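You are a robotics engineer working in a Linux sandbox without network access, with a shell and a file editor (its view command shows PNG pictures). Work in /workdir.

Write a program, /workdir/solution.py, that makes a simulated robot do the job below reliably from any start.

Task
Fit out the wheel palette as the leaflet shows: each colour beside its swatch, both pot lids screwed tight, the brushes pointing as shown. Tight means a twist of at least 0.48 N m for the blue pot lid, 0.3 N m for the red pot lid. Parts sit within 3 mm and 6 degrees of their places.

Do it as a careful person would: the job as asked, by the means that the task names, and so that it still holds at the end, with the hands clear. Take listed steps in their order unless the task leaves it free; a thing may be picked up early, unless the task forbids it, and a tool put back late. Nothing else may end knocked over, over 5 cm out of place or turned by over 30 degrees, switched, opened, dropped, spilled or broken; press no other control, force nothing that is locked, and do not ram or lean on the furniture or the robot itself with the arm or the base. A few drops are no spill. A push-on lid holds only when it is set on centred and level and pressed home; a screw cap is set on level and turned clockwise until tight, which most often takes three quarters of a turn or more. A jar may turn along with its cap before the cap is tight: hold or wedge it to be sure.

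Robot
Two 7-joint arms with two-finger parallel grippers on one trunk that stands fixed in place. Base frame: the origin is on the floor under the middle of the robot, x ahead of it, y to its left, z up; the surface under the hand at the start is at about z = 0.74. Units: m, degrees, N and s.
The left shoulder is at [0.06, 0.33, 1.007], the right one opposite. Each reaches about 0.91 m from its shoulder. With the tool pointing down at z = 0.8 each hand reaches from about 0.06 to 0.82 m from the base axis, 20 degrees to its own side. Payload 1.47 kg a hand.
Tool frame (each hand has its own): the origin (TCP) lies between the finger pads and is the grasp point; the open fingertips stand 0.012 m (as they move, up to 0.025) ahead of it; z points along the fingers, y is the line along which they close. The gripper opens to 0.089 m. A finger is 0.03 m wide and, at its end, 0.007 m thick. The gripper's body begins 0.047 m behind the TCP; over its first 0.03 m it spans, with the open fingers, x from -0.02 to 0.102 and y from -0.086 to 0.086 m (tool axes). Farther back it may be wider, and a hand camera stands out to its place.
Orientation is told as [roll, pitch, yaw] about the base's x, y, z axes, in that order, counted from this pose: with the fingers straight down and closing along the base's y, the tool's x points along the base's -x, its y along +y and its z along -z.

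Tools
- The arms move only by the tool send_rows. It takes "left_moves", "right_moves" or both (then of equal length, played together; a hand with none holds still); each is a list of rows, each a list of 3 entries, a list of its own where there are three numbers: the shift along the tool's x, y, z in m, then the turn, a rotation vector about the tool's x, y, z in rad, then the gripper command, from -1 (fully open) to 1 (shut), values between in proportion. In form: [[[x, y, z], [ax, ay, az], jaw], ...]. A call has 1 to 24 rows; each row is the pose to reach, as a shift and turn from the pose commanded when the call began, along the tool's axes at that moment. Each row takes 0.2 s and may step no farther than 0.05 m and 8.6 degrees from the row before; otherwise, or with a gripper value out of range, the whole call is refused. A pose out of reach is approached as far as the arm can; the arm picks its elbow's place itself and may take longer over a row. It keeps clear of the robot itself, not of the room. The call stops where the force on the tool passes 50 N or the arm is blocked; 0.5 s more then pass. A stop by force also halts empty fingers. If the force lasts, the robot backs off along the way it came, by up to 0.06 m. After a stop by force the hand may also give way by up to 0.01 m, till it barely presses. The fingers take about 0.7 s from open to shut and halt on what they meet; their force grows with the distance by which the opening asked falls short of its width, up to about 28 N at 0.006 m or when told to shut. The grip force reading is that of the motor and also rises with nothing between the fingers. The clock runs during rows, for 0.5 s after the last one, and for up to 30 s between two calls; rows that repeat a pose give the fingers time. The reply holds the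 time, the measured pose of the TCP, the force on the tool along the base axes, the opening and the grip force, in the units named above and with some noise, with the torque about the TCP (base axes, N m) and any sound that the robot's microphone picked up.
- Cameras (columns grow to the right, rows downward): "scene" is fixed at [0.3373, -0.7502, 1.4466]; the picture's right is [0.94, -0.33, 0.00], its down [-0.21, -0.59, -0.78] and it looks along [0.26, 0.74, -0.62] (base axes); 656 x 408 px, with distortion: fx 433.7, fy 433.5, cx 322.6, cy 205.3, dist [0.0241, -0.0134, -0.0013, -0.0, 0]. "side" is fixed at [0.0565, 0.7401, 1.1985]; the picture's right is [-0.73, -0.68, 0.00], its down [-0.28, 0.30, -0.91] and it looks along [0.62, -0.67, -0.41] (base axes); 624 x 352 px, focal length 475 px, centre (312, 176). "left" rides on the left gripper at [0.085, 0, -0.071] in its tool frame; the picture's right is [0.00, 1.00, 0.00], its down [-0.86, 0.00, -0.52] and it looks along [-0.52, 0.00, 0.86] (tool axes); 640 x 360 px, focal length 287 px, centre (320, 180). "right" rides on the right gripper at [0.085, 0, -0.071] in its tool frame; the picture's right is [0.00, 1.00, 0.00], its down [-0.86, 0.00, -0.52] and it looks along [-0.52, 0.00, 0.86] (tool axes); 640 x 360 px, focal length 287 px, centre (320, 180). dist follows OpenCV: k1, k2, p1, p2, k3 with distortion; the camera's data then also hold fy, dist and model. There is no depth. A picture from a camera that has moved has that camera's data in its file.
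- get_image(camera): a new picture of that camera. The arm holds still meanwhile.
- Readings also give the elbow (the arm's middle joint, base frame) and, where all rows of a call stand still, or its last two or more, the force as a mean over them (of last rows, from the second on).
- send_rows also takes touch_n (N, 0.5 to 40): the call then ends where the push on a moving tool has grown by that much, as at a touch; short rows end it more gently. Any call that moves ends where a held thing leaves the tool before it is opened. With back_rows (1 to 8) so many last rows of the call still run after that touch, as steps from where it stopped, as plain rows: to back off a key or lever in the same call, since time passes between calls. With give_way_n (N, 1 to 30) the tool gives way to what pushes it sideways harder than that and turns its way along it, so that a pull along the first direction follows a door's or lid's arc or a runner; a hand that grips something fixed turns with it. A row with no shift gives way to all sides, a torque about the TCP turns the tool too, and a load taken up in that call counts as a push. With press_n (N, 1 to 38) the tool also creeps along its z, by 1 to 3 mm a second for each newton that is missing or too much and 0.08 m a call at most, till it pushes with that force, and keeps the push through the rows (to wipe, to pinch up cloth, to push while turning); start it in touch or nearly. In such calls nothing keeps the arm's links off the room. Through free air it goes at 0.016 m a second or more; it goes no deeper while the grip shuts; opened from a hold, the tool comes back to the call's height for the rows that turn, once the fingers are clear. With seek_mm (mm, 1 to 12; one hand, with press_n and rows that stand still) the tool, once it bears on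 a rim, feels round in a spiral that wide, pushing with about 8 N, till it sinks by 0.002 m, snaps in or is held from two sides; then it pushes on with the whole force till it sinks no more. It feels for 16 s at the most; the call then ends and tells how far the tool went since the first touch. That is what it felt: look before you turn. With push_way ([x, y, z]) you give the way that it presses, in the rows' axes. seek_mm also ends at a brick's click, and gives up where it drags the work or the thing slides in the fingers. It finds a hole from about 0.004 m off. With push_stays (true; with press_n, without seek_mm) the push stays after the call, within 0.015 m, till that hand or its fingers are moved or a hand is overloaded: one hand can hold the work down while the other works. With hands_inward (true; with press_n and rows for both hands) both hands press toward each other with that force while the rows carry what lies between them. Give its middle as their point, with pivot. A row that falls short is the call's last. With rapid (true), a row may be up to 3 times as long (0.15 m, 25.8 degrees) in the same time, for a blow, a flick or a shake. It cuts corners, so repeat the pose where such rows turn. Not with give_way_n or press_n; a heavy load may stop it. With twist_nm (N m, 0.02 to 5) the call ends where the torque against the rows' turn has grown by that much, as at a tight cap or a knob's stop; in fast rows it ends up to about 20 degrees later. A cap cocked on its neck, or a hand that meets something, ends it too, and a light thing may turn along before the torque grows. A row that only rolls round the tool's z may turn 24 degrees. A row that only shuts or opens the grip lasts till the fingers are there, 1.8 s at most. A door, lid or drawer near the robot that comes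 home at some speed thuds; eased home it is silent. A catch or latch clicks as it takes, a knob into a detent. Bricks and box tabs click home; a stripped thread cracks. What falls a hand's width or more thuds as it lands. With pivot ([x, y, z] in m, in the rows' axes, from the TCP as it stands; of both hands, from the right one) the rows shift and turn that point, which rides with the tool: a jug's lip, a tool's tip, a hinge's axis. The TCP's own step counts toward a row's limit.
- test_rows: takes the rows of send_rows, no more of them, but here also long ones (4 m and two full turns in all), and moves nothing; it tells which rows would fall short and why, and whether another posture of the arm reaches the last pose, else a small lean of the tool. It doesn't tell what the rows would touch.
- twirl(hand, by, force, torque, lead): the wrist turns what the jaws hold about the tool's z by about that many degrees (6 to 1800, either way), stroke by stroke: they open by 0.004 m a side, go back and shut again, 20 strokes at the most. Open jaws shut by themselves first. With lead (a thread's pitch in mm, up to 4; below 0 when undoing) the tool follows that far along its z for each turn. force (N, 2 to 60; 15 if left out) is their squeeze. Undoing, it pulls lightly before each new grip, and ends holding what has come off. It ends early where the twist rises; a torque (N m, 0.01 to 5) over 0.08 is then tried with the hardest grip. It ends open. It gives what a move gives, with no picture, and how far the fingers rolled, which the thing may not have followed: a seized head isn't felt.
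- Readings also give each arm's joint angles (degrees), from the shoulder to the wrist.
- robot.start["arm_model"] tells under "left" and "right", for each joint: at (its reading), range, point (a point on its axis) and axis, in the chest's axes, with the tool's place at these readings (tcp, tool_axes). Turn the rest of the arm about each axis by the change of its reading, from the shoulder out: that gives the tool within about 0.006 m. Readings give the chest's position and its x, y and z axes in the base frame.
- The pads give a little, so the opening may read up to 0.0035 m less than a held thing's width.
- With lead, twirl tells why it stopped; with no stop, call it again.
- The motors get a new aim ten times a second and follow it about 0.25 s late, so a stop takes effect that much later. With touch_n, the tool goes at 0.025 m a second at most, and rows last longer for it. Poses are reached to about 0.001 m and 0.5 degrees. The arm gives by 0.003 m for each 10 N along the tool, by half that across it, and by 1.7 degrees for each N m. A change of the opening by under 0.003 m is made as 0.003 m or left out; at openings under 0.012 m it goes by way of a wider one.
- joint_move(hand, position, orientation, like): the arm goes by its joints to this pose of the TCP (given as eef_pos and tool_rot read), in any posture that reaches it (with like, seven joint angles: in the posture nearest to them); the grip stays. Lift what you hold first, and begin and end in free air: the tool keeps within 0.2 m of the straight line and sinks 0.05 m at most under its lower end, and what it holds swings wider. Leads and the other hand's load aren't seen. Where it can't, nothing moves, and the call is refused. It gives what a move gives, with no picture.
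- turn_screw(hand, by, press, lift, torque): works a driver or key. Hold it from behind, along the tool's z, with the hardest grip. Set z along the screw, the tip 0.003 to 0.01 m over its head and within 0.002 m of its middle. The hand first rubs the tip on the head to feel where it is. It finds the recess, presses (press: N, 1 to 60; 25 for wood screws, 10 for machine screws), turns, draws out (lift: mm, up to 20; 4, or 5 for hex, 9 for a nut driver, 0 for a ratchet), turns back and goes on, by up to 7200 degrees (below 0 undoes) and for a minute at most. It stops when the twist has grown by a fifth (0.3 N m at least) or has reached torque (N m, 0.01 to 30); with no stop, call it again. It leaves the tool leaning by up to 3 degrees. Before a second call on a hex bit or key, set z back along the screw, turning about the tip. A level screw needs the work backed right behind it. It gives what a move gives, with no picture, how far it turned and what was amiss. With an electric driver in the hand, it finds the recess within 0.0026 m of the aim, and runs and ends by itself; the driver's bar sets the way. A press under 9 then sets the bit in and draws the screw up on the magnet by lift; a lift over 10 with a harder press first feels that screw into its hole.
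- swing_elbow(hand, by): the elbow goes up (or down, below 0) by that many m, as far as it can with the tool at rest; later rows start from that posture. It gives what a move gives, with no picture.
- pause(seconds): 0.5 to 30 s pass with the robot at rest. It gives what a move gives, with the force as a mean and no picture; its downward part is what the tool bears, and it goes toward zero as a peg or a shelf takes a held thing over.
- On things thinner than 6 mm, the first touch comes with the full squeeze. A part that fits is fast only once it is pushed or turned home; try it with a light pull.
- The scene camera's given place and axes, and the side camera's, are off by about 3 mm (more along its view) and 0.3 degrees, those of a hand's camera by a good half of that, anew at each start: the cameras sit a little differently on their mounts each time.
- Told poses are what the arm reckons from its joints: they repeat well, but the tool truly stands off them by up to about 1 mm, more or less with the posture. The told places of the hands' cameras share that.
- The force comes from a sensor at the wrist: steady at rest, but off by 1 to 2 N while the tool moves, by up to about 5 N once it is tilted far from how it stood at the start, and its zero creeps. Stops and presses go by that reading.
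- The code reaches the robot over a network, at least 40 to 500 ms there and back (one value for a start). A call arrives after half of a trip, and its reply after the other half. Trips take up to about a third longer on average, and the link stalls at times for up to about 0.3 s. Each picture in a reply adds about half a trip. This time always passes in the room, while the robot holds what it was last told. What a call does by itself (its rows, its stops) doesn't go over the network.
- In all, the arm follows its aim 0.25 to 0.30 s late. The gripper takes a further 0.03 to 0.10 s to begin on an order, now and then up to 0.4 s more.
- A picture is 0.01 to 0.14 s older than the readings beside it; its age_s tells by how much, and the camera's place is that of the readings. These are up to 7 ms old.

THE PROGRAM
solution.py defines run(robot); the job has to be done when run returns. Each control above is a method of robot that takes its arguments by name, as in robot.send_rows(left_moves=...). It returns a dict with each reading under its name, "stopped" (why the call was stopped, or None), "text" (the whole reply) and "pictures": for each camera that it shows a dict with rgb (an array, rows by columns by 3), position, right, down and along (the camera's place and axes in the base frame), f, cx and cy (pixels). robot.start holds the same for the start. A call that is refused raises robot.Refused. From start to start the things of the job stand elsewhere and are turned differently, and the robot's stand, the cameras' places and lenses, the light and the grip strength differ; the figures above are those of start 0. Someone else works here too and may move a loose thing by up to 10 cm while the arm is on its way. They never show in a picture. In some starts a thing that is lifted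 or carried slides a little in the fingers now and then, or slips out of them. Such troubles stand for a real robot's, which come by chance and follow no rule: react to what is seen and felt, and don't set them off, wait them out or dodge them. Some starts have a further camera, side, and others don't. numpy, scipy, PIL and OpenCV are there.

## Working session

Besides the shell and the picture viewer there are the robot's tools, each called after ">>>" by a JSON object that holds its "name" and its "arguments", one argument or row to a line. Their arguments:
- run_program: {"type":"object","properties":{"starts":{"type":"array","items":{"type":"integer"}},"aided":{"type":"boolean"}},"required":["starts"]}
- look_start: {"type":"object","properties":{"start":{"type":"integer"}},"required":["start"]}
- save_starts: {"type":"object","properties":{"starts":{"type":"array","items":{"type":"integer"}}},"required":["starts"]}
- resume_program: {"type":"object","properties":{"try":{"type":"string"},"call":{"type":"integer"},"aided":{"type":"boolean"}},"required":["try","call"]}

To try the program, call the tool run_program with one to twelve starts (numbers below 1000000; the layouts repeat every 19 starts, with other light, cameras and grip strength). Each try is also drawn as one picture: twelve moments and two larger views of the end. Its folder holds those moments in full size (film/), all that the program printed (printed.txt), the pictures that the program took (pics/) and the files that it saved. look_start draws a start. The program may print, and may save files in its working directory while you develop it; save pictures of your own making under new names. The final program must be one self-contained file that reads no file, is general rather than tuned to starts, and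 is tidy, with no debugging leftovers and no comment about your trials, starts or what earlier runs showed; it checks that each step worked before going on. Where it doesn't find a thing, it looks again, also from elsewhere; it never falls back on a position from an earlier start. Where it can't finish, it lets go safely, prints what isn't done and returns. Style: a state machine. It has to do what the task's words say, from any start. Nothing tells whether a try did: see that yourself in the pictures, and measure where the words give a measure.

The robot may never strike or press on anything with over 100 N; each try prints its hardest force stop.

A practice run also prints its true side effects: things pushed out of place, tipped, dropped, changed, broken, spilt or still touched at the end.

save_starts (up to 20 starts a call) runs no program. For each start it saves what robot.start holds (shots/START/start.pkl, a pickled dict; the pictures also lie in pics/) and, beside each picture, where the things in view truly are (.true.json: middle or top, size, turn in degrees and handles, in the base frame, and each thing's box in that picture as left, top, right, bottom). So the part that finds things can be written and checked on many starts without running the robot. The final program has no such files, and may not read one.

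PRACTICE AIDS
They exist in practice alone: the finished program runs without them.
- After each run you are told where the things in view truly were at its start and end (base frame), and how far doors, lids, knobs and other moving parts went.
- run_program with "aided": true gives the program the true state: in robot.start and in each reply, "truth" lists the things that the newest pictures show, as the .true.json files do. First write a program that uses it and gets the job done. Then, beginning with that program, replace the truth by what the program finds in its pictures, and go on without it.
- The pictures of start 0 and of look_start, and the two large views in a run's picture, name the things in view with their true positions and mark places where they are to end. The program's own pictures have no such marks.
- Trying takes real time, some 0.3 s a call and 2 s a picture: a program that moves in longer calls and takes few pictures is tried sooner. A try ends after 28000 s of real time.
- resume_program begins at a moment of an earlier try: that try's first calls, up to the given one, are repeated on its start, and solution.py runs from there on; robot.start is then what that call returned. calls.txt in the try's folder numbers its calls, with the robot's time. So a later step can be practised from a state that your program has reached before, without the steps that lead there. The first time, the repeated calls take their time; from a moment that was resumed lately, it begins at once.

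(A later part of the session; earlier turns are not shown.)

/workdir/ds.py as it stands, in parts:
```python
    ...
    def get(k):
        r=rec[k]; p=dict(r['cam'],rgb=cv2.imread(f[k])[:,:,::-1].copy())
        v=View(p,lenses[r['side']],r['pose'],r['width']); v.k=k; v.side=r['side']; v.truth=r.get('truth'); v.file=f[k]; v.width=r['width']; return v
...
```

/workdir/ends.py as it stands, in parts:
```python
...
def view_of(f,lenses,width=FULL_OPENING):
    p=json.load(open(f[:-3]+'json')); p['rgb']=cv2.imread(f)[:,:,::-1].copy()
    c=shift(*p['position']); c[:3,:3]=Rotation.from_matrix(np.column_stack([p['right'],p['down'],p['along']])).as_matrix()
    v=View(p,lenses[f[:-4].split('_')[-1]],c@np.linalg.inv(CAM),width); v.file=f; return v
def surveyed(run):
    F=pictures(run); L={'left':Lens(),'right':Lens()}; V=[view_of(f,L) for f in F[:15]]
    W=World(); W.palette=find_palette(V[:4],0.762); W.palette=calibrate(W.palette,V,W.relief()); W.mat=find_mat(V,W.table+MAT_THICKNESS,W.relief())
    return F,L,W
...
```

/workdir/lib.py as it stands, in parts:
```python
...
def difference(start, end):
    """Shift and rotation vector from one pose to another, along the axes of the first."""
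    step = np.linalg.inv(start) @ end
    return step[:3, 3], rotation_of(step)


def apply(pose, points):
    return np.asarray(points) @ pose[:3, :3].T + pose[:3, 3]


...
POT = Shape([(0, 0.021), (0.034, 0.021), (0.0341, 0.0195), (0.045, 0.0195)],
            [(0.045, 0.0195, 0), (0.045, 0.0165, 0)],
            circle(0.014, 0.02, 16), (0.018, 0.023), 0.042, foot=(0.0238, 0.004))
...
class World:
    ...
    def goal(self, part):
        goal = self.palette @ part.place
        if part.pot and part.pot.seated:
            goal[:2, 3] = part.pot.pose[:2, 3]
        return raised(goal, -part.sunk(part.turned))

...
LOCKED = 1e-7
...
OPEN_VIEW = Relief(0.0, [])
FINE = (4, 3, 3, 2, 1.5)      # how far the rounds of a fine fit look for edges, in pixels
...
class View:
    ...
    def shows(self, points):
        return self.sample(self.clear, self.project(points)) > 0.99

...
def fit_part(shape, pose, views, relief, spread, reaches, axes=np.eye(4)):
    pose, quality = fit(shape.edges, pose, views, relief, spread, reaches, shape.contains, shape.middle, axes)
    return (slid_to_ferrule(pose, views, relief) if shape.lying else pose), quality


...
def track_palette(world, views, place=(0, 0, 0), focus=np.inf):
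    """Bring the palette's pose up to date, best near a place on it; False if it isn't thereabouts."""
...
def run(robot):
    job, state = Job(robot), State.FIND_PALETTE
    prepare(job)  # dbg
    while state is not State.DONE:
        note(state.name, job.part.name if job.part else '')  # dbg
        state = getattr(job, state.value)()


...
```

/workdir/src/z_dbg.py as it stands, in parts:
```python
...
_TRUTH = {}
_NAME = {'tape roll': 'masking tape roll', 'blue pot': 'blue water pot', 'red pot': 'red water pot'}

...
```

View /workdir/v/ends030.png

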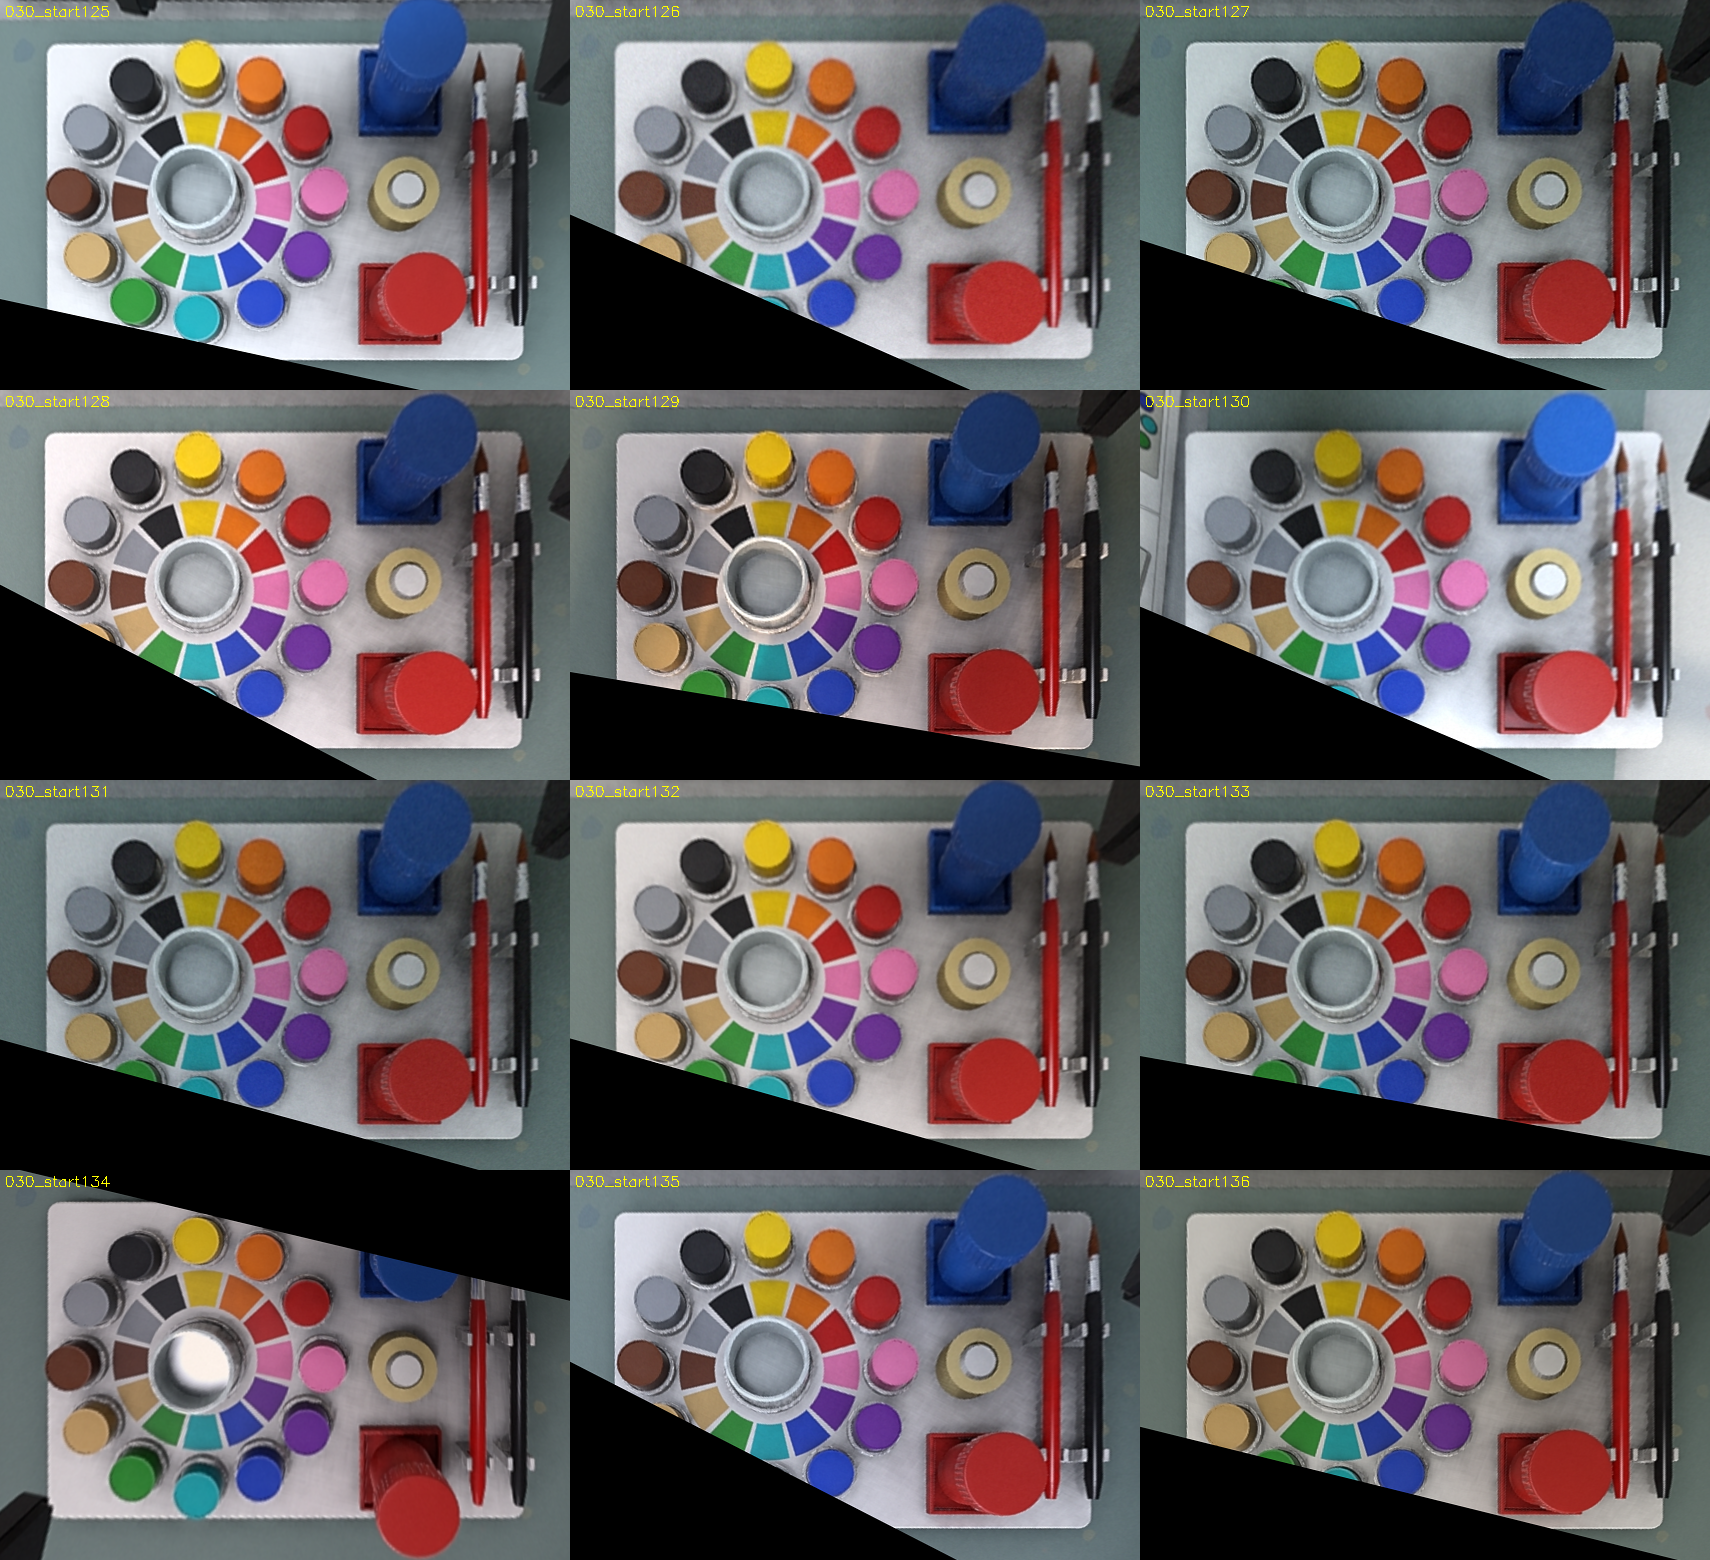

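```bash
cd /workdir && cat > t66.py <<'EOF'
from ends import *
def one(run):
    F,L,W=surveyed(run); P={p.name:p for p in W.parts}; V=[view_of(f,L) for f in F]
    best={}
    for k,v in enumerate(V[45:-3],45):
        pots=[P[n] for n in ('red pot','blue pot') if v.shows(apply(W.goal(P[n]),POT.middle)[None])[0]]
        for p in pots:
            f,q=fit_part(POT,W.goal(p),[v],OPEN_VIEW,(0.005,0.005,LOCKED,LOCKED,LOCKED,4),(6,5)+FINE)
            if q>best.get(p.name,(0,))[0]: best[p.name]=(q,k,f)
    line=run[5:]
    for n,(q,k,f) in sorted(best.items()):
        track_palette(W,[V[k]],P[n].place[:3,3],0.06); g=W.goal(P[n]); d,s=difference(g,f)
        line+=f' | {n} {np.linalg.norm(d)*1e3:.1f}mm {abs(s[2]):.1f}° q{q:.2f}'
    z=np.array([v.tool[2,3] for v in V]); srch=[k for k in range(15,len(V)-5) if np.all(abs(z[k:k+3]-0.92)<0.004) and abs(z[k-1]-0.92)>0.004]
    ims=[]
    for k in srch:
        row=[cv2.resize(cv2.imread(F[j]),(400,225),interpolation=cv2.INTER_AREA) for j in (k-2,k-1,k,k+1)]
        cv2.putText(row[0],f'{run[-3:]} pic {k-2}',(4,18),0,.6,(0,255,255),2); ims.append(np.hstack(row))
    return line+f' | pics {len(F)} searches at {srch}',ims
R=Pool(2).map(one,sorted(glob.glob('runs/030*')))
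for r in R: print(r[0])
ims=sum((r[1] for r in R),[]); cv2.imwrite('v/m.png',np.vstack(ims)); print(len(ims))
EOF
export OMP_NUM_THREADS=1 OPENBLAS_NUM_THREADS=1; python t66.py
```

```text
030_start125 | blue pot 0.1mm 2.8° q0.66 | red pot 0.5mm 0.1° q0.71 | pics 82 searches at []
030_start126 | blue pot 0.7mm 0.2° q0.68 | red pot 0.5mm 0.5° q0.63 | pics 91 searches at [23]
030_start127 | blue pot 0.5mm 0.1° q0.71 | red pot 2.3mm 0.3° q0.74 | pics 81 searches at []
030_start128 | blue pot 0.3mm 0.1° q0.76 | red pot 0.6mm 0.2° q0.76 | pics 87 searches at []
030_start129 | blue pot 0.2mm 2.5° q0.68 | red pot 0.6mm 0.0° q0.65 | pics 81 searches at []
030_start130 | blue pot 0.3mm 3.3° q0.67 | red pot 0.6mm 0.1° q0.69 | pics 85 searches at []
030_start131 | blue pot 0.7mm 0.7° q0.73 | red pot 0.0mm 1.4° q0.64 | pics 84 searches at [34]
030_start132 | blue pot 0.9mm 0.3° q0.77 | red pot 0.6mm 2.7° q0.62 | pics 80 searches at []
030_start133 | blue pot 0.5mm 3.2° q0.64 | red pot 0.7mm 0.3° q0.67 | pics 88 searches at [25, 59]
030_start134 | blue pot 0.5mm 1.5° q0.65 | red pot 0.3mm 0.7° q0.72 | pics 87 searches at [21]
030_start135 | blue pot 0.7mm 0.6° q0.75 | red pot 0.4mm 1.5° q0.74 | pics 82 searches at []
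030_start136 | blue pot 0.1mm 2.4° q0.68 | red pot 0.6mm 0.2° q0.69 | pics 80 searches at []
5
```

View /workdir/v/m.png

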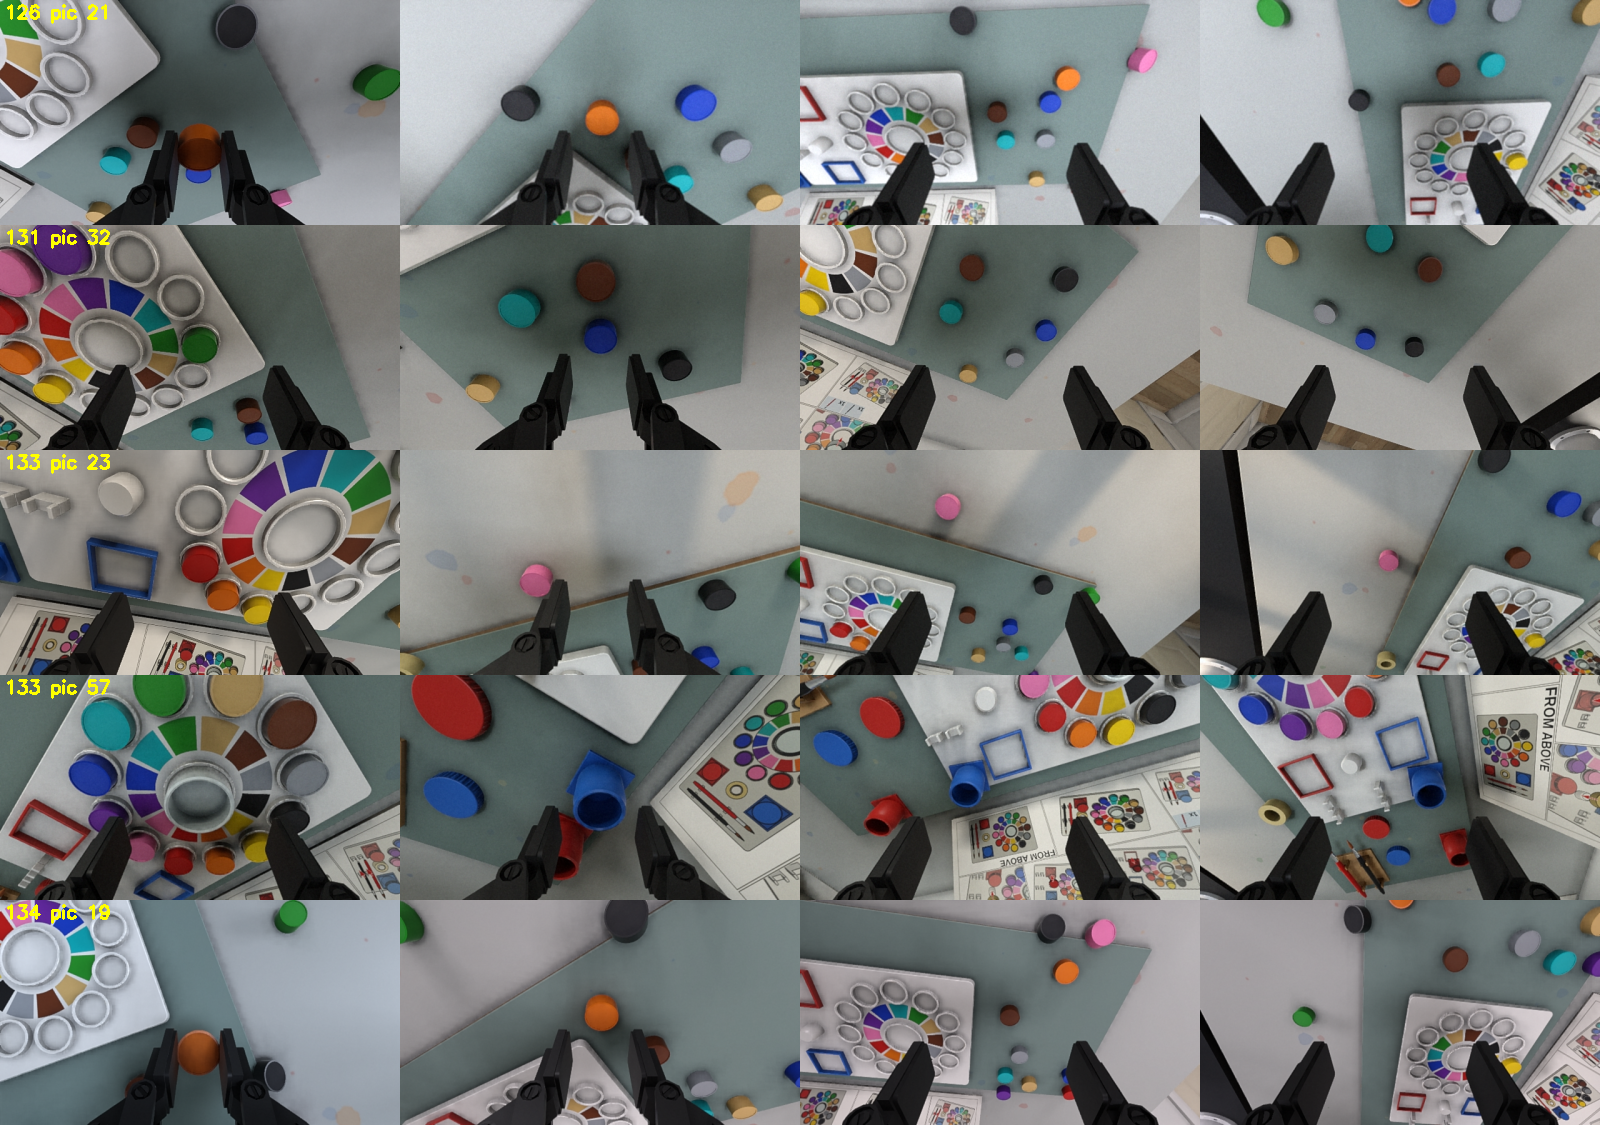

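```bash
cd /workdir && ls -la && wc -l solution.py && md5sum solution.py && python -c "import ast;ast.parse(open('solution.py').read());print('parses')" && grep -nE "open\(|truth|pickle|imwrite|\.save\(|imread" solution.py | head; ls -d */ ; ls tries 2>/dev/null | tail -30
```

```text
total 652
drwxr-xr-x   9 agent agent  4096 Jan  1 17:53 .
drwxr-xr-x  22 root  root   4096 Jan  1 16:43 ..
-rw-r--r--   1 agent agent  1890 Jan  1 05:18 an.py
-rw-r--r--   1 agent agent   735 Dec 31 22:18 build.py
-rw-r--r--   1 agent agent  2102 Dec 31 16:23 col.py
-rw-r--r--   1 agent agent  1067 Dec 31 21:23 crop.py
-rw-r--r--   1 agent agent  2435 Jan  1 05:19 ds.py
-rw-r--r--   1 agent agent  4083 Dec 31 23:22 e1.py
-rw-r--r--   1 agent agent   236 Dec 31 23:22 e2.py
-rw-r--r--   1 agent agent  3232 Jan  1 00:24 e3.py
-rw-r--r--   1 agent agent   543 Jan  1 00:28 e4.py
-rw-r--r--   1 agent agent  2105 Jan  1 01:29 e5.py
-rw-r--r--   1 agent agent  1509 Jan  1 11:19 e70.py
-rw-r--r--   1 agent agent  1107 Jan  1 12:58 e71.py
-rw-r--r--   1 agent agent  1988 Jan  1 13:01 e72.py
-rw-r--r--   1 agent agent  1682 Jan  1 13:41 e80.py
-rw-r--r--   1 agent agent   929 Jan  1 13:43 e81.py
-rw-r--r--   1 agent agent   531 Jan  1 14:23 e82.py
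-rw-r--r--   1 agent agent   834 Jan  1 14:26 e83.py
-rw-r--r--   1 agent agent  1308 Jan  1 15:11 e84.py
-rw-r--r--   1 agent agent   483 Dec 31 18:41 ed.py
-rw-r--r--   1 agent agent  2571 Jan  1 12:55 ends.py
-rw-r--r--   1 agent agent   930 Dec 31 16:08 f2.py
-rw-r--r--   1 agent agent   913 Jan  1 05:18 fin.py
-rw-r--r--   1 agent agent  4540 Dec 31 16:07 fitpal.py
-rw-r--r--   1 agent agent  1255 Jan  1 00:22 fl.py
-rw-r--r--   1 agent agent  1061 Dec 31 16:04 geo.py
-rw-r--r--   1 agent agent   657 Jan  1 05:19 held.py
-rw-r--r--   1 agent agent   810 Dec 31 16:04 kin.py
-rw-r--r--   1 agent agent 96088 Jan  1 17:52 lib.py
-rw-r--r--   1 agent agent  2094 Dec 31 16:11 lib0.py
-rw-r--r--   1 agent agent   605 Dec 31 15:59 mont.py
drwxr-xr-x  14 agent agent  4096 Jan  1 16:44 old
-rw-r--r--   1 agent agent   455 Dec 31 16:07 ov.py
drwxr-xr-x   2 agent agent  4096 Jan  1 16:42 pics
-rw-r--r--   1 agent agent   474 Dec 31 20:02 pics.py
-rw-r--r--   1 agent agent   329 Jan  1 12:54 pm.py
-rw-r--r--   1 agent agent   809 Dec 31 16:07 q0.json
-rw-r--r--   1 agent agent   808 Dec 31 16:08 q1.json
drwxr-xr-x 135 agent agent  4096 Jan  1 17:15 runs
-rwxr-xr-x   1 agent agent   670 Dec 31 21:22 seg.sh
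drwxr-xr-x  61 agent agent  4096 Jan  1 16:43 shots
-rw-r--r--   1 agent agent 93126 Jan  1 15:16 solution.py
drwxr-xr-x   2 agent agent  4096 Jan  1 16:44 src
drwxr-xr-x   3 agent agent  4096 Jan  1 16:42 start0
-rw-r--r--   1 agent agent   846 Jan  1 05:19 t1.py
-rw-r--r--   1 agent agent  1642 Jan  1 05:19 t10.py
-rw-r--r--   1 agent agent   967 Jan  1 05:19 t11.py
-rw-r--r--   1 agent agent   969 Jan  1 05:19 t12.py
-rw-r--r--   1 agent agent  1110 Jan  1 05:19 t13.py
-rw-r--r--   1 agent agent  1390 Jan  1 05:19 t14.py
-rw-r--r--   1 agent agent   607 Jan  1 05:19 t15.py
-rw-r--r--   1 agent agent   934 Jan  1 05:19 t16.py
-rw-r--r--   1 agent agent   442 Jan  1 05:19 t17.py
-rw-r--r--   1 agent agent  2423 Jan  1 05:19 t18.py
-rw-r--r--   1 agent agent  1095 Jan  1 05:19 t19.py
-rw-r--r--   1 agent agent   703 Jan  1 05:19 t2.py
-rw-r--r--   1 agent agent  1027 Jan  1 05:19 t20.py
-rw-r--r--   1 agent agent  2120 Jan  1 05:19 t21.py
-rw-r--r--   1 agent agent  2074 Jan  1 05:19 t22.py
-rw-r--r--   1 agent agent  1273 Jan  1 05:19 t23.py
-rw-r--r--   1 agent agent  1157 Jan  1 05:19 t24.py
-rw-r--r--   1 agent agent   801 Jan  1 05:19 t25.py
-rw-r--r--   1 agent agent  1110 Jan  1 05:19 t26.py
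-rw-r--r--   1 agent agent   818 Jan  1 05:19 t27.py
-rw-r--r--   1 agent agent   993 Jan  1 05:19 t28.py
-rw-r--r--   1 agent agent  1153 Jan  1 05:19 t29.py
-rw-r--r--   1 agent agent  1528 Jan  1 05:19 t3.py
-rw-r--r--   1 agent agent  1268 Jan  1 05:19 t30.py
-rw-r--r--   1 agent agent  1651 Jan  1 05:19 t31.py
-rw-r--r--   1 agent agent  1611 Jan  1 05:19 t32.py
-rw-r--r--   1 agent agent  1619 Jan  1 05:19 t33.py
-rw-r--r--   1 agent agent   619 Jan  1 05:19 t34.py
-rw-r--r--   1 agent agent  1252 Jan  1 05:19 t35.py
-rw-r--r--   1 agent agent   830 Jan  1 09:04 t36.py
-rw-r--r--   1 agent agent   642 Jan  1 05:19 t37.py
-rw-r--r--   1 agent agent   907 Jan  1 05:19 t38.py
-rw-r--r--   1 agent agent  1151 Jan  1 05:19 t39.py
-rw-r--r--   1 agent agent   576 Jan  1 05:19 t4.py
-rw-r--r--   1 agent agent   984 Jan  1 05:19 t40.py
-rw-r--r--   1 agent agent   977 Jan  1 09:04 t41.py
-rw-r--r--   1 agent agent  1207 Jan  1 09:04 t42.py
-rw-r--r--   1 agent agent  1343 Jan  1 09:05 t43.py
-rw-r--r--   1 agent agent   685 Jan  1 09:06 t44.py
-rw-r--r--   1 agent agent   755 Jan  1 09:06 t45.py
-rw-r--r--   1 agent agent  2415 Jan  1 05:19 t5.py
-rw-r--r--   1 agent agent  1645 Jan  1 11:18 t50.py
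-rw-r--r--   1 agent agent  2360 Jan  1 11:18 t51.py
-rw-r--r--   1 agent agent  1068 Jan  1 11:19 t52.py
-rw-r--r--   1 agent agent   996 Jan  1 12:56 t53.py
-rw-r--r--   1 agent agent  1345 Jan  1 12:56 t54.py
-rw-r--r--   1 agent agent  1216 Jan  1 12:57 t55.py
-rw-r--r--   1 agent agent  1813 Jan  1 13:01 t56.py
-rw-r--r--   1 agent agent   203 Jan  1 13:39 t57.py
-rw-r--r--   1 agent agent  1677 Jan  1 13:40 t58.py
-rw-r--r--   1 agent agent  1258 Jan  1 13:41 t59.py
-rw-r--r--   1 agent agent  1033 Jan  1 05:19 t6.py
-rw-r--r--   1 agent agent  1162 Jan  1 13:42 t60.py
-rw-r--r--   1 agent agent  1232 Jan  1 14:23 t61.py
-rw-r--r--   1 agent agent  1297 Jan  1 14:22 t62.py
-rw-r--r--   1 agent agent  1292 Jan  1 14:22 t63.py
-rw-r--r--   1 agent agent  1127 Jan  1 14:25 t64.py
-rw-r--r--   1 agent agent  1078 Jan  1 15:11 t65.py
-rw-r--r--   1 agent agent  1297 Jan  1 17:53 t66.py
-rw-r--r--   1 agent agent   480 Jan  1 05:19 t7.py
-rw-r--r--   1 agent agent  1754 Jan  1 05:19 t8.py
-rw-r--r--   1 agent agent  1787 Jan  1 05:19 t9.py
-rwxr-xr-x   1 agent agent   338 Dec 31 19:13 tr.sh
-rw-r--r--   1 agent agent   781 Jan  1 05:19 truth.py
drwxr-xr-x   2 agent agent  4096 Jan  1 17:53 v
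-rw-r--r--   1 agent agent  1104 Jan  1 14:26 x_cock.py
-rw-r--r--   1 agent agent  1292 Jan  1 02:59 x_drop.py
-rw-r--r--   1 agent agent   843 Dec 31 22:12 x_elbow.py
-rw-r--r--   1 agent agent   952 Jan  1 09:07 x_flip.py
-rw-r--r--   1 agent agent  1162 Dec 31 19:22 x_look.py
1902 solution.py
3fc97b3fe5c64fd766e1dd0259a59296  solution.py
parses
old/
pics/
runs/
shots/
src/
start0/
v/
```

```bash
cd /workdir && ls -lt --time-style=full-iso runs | head -28; for d in $(ls -d runs/030* 2>/dev/null); do echo "$d: $(tail -1 $d/printed.txt 2>/dev/null)"; done; find runs -name 'solution.py' -path '*03*' | head -3
```

```text
total 532
drwxr-xr-x 4 agent agent 4096 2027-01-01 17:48:45.211270192 +0000 030_start134
drwxr-xr-x 4 agent agent 4096 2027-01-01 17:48:45.187270191 +0000 030_start133
drwxr-xr-x 4 agent agent 4096 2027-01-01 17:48:32.759269667 +0000 030_start126
drwxr-xr-x 4 agent agent 4096 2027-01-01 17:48:32.691269664 +0000 030_start130
drwxr-xr-x 4 agent agent 4096 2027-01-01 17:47:44.599267636 +0000 030_start125
drwxr-xr-x 4 agent agent 4096 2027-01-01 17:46:59.187265721 +0000 030_start127
drwxr-xr-x 4 agent agent 4096 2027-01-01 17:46:20.471264088 +0000 030_start132
drwxr-xr-x 4 agent agent 4096 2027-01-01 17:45:46.523262656 +0000 030_start128
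drwxr-xr-x 4 agent agent 4096 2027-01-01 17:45:46.351262648 +0000 030_start136
drwxr-xr-x 4 agent agent 4096 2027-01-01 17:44:57.655260595 +0000 030_start135
drwxr-xr-x 4 agent agent 4096 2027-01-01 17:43:28.479256833 +0000 030_start131
drwxr-xr-x 4 agent agent 4096 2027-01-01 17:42:56.675255492 +0000 030_start129
drwxr-xr-x 2 agent agent 4096 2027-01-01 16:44:01.395106380 +0000 029_start114
drwxr-xr-x 2 agent agent 4096 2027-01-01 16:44:01.395106380 +0000 029_start124
drwxr-xr-x 2 agent agent 4096 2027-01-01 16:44:01.391106379 +0000 029_start116
drwxr-xr-x 2 agent agent 4096 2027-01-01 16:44:01.391106379 +0000 029_start118
drwxr-xr-x 2 agent agent 4096 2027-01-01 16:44:01.387106379 +0000 029_start120
drwxr-xr-x 2 agent agent 4096 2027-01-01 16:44:01.387106379 +0000 029_start122
drwxr-xr-x 2 agent agent 4096 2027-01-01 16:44:01.383106379 +0000 029_start115
drwxr-xr-x 2 agent agent 4096 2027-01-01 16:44:01.383106379 +0000 029_start119
drwxr-xr-x 2 agent agent 4096 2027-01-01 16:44:01.379106379 +0000 029_start113
drwxr-xr-x 2 agent agent 4096 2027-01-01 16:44:01.375106379 +0000 029_start117
drwxr-xr-x 2 agent agent 4096 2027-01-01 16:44:01.375106379 +0000 029_start121
drwxr-xr-x 2 agent agent 4096 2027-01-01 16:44:01.375106379 +0000 029_start123
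drwxr-xr-x 2 agent agent 4096 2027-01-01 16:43:59.215106288 +0000 028_start12
drwxr-xr-x 2 agent agent 4096 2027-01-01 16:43:59.215106288 +0000 028_start2
drwxr-xr-x 2 agent agent 4096 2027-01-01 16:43:59.211106287 +0000 028_start18
runs/030_start125: The palette is fitted out.
runs/030_start126: The palette is fitted out.
runs/030_start127: The palette is fitted out.
runs/030_start128: The palette is fitted out.
runs/030_start129: The palette is fitted out.
runs/030_start130: The palette is fitted out.
runs/030_start131: The palette is fitted out.
runs/030_start132: The palette is fitted out.
runs/030_start133: The palette is fitted out.
runs/030_start134: The palette is fitted out.
runs/030_start135: The palette is fitted out.
runs/030_start136: The palette is fitted out.
runs/030_start126/solution.py
runs/026_start103/solution.py
runs/030_start131/solution.py
```

```bash
cd /workdir && md5sum solution.py runs/030_*/solution.py runs/029_*/solution.py 2>/dev/null | awk '{print $1}' | sort | uniq -c
```

```text
     25 3fc97b3fe5c64fd766e1dd0259a59296
```

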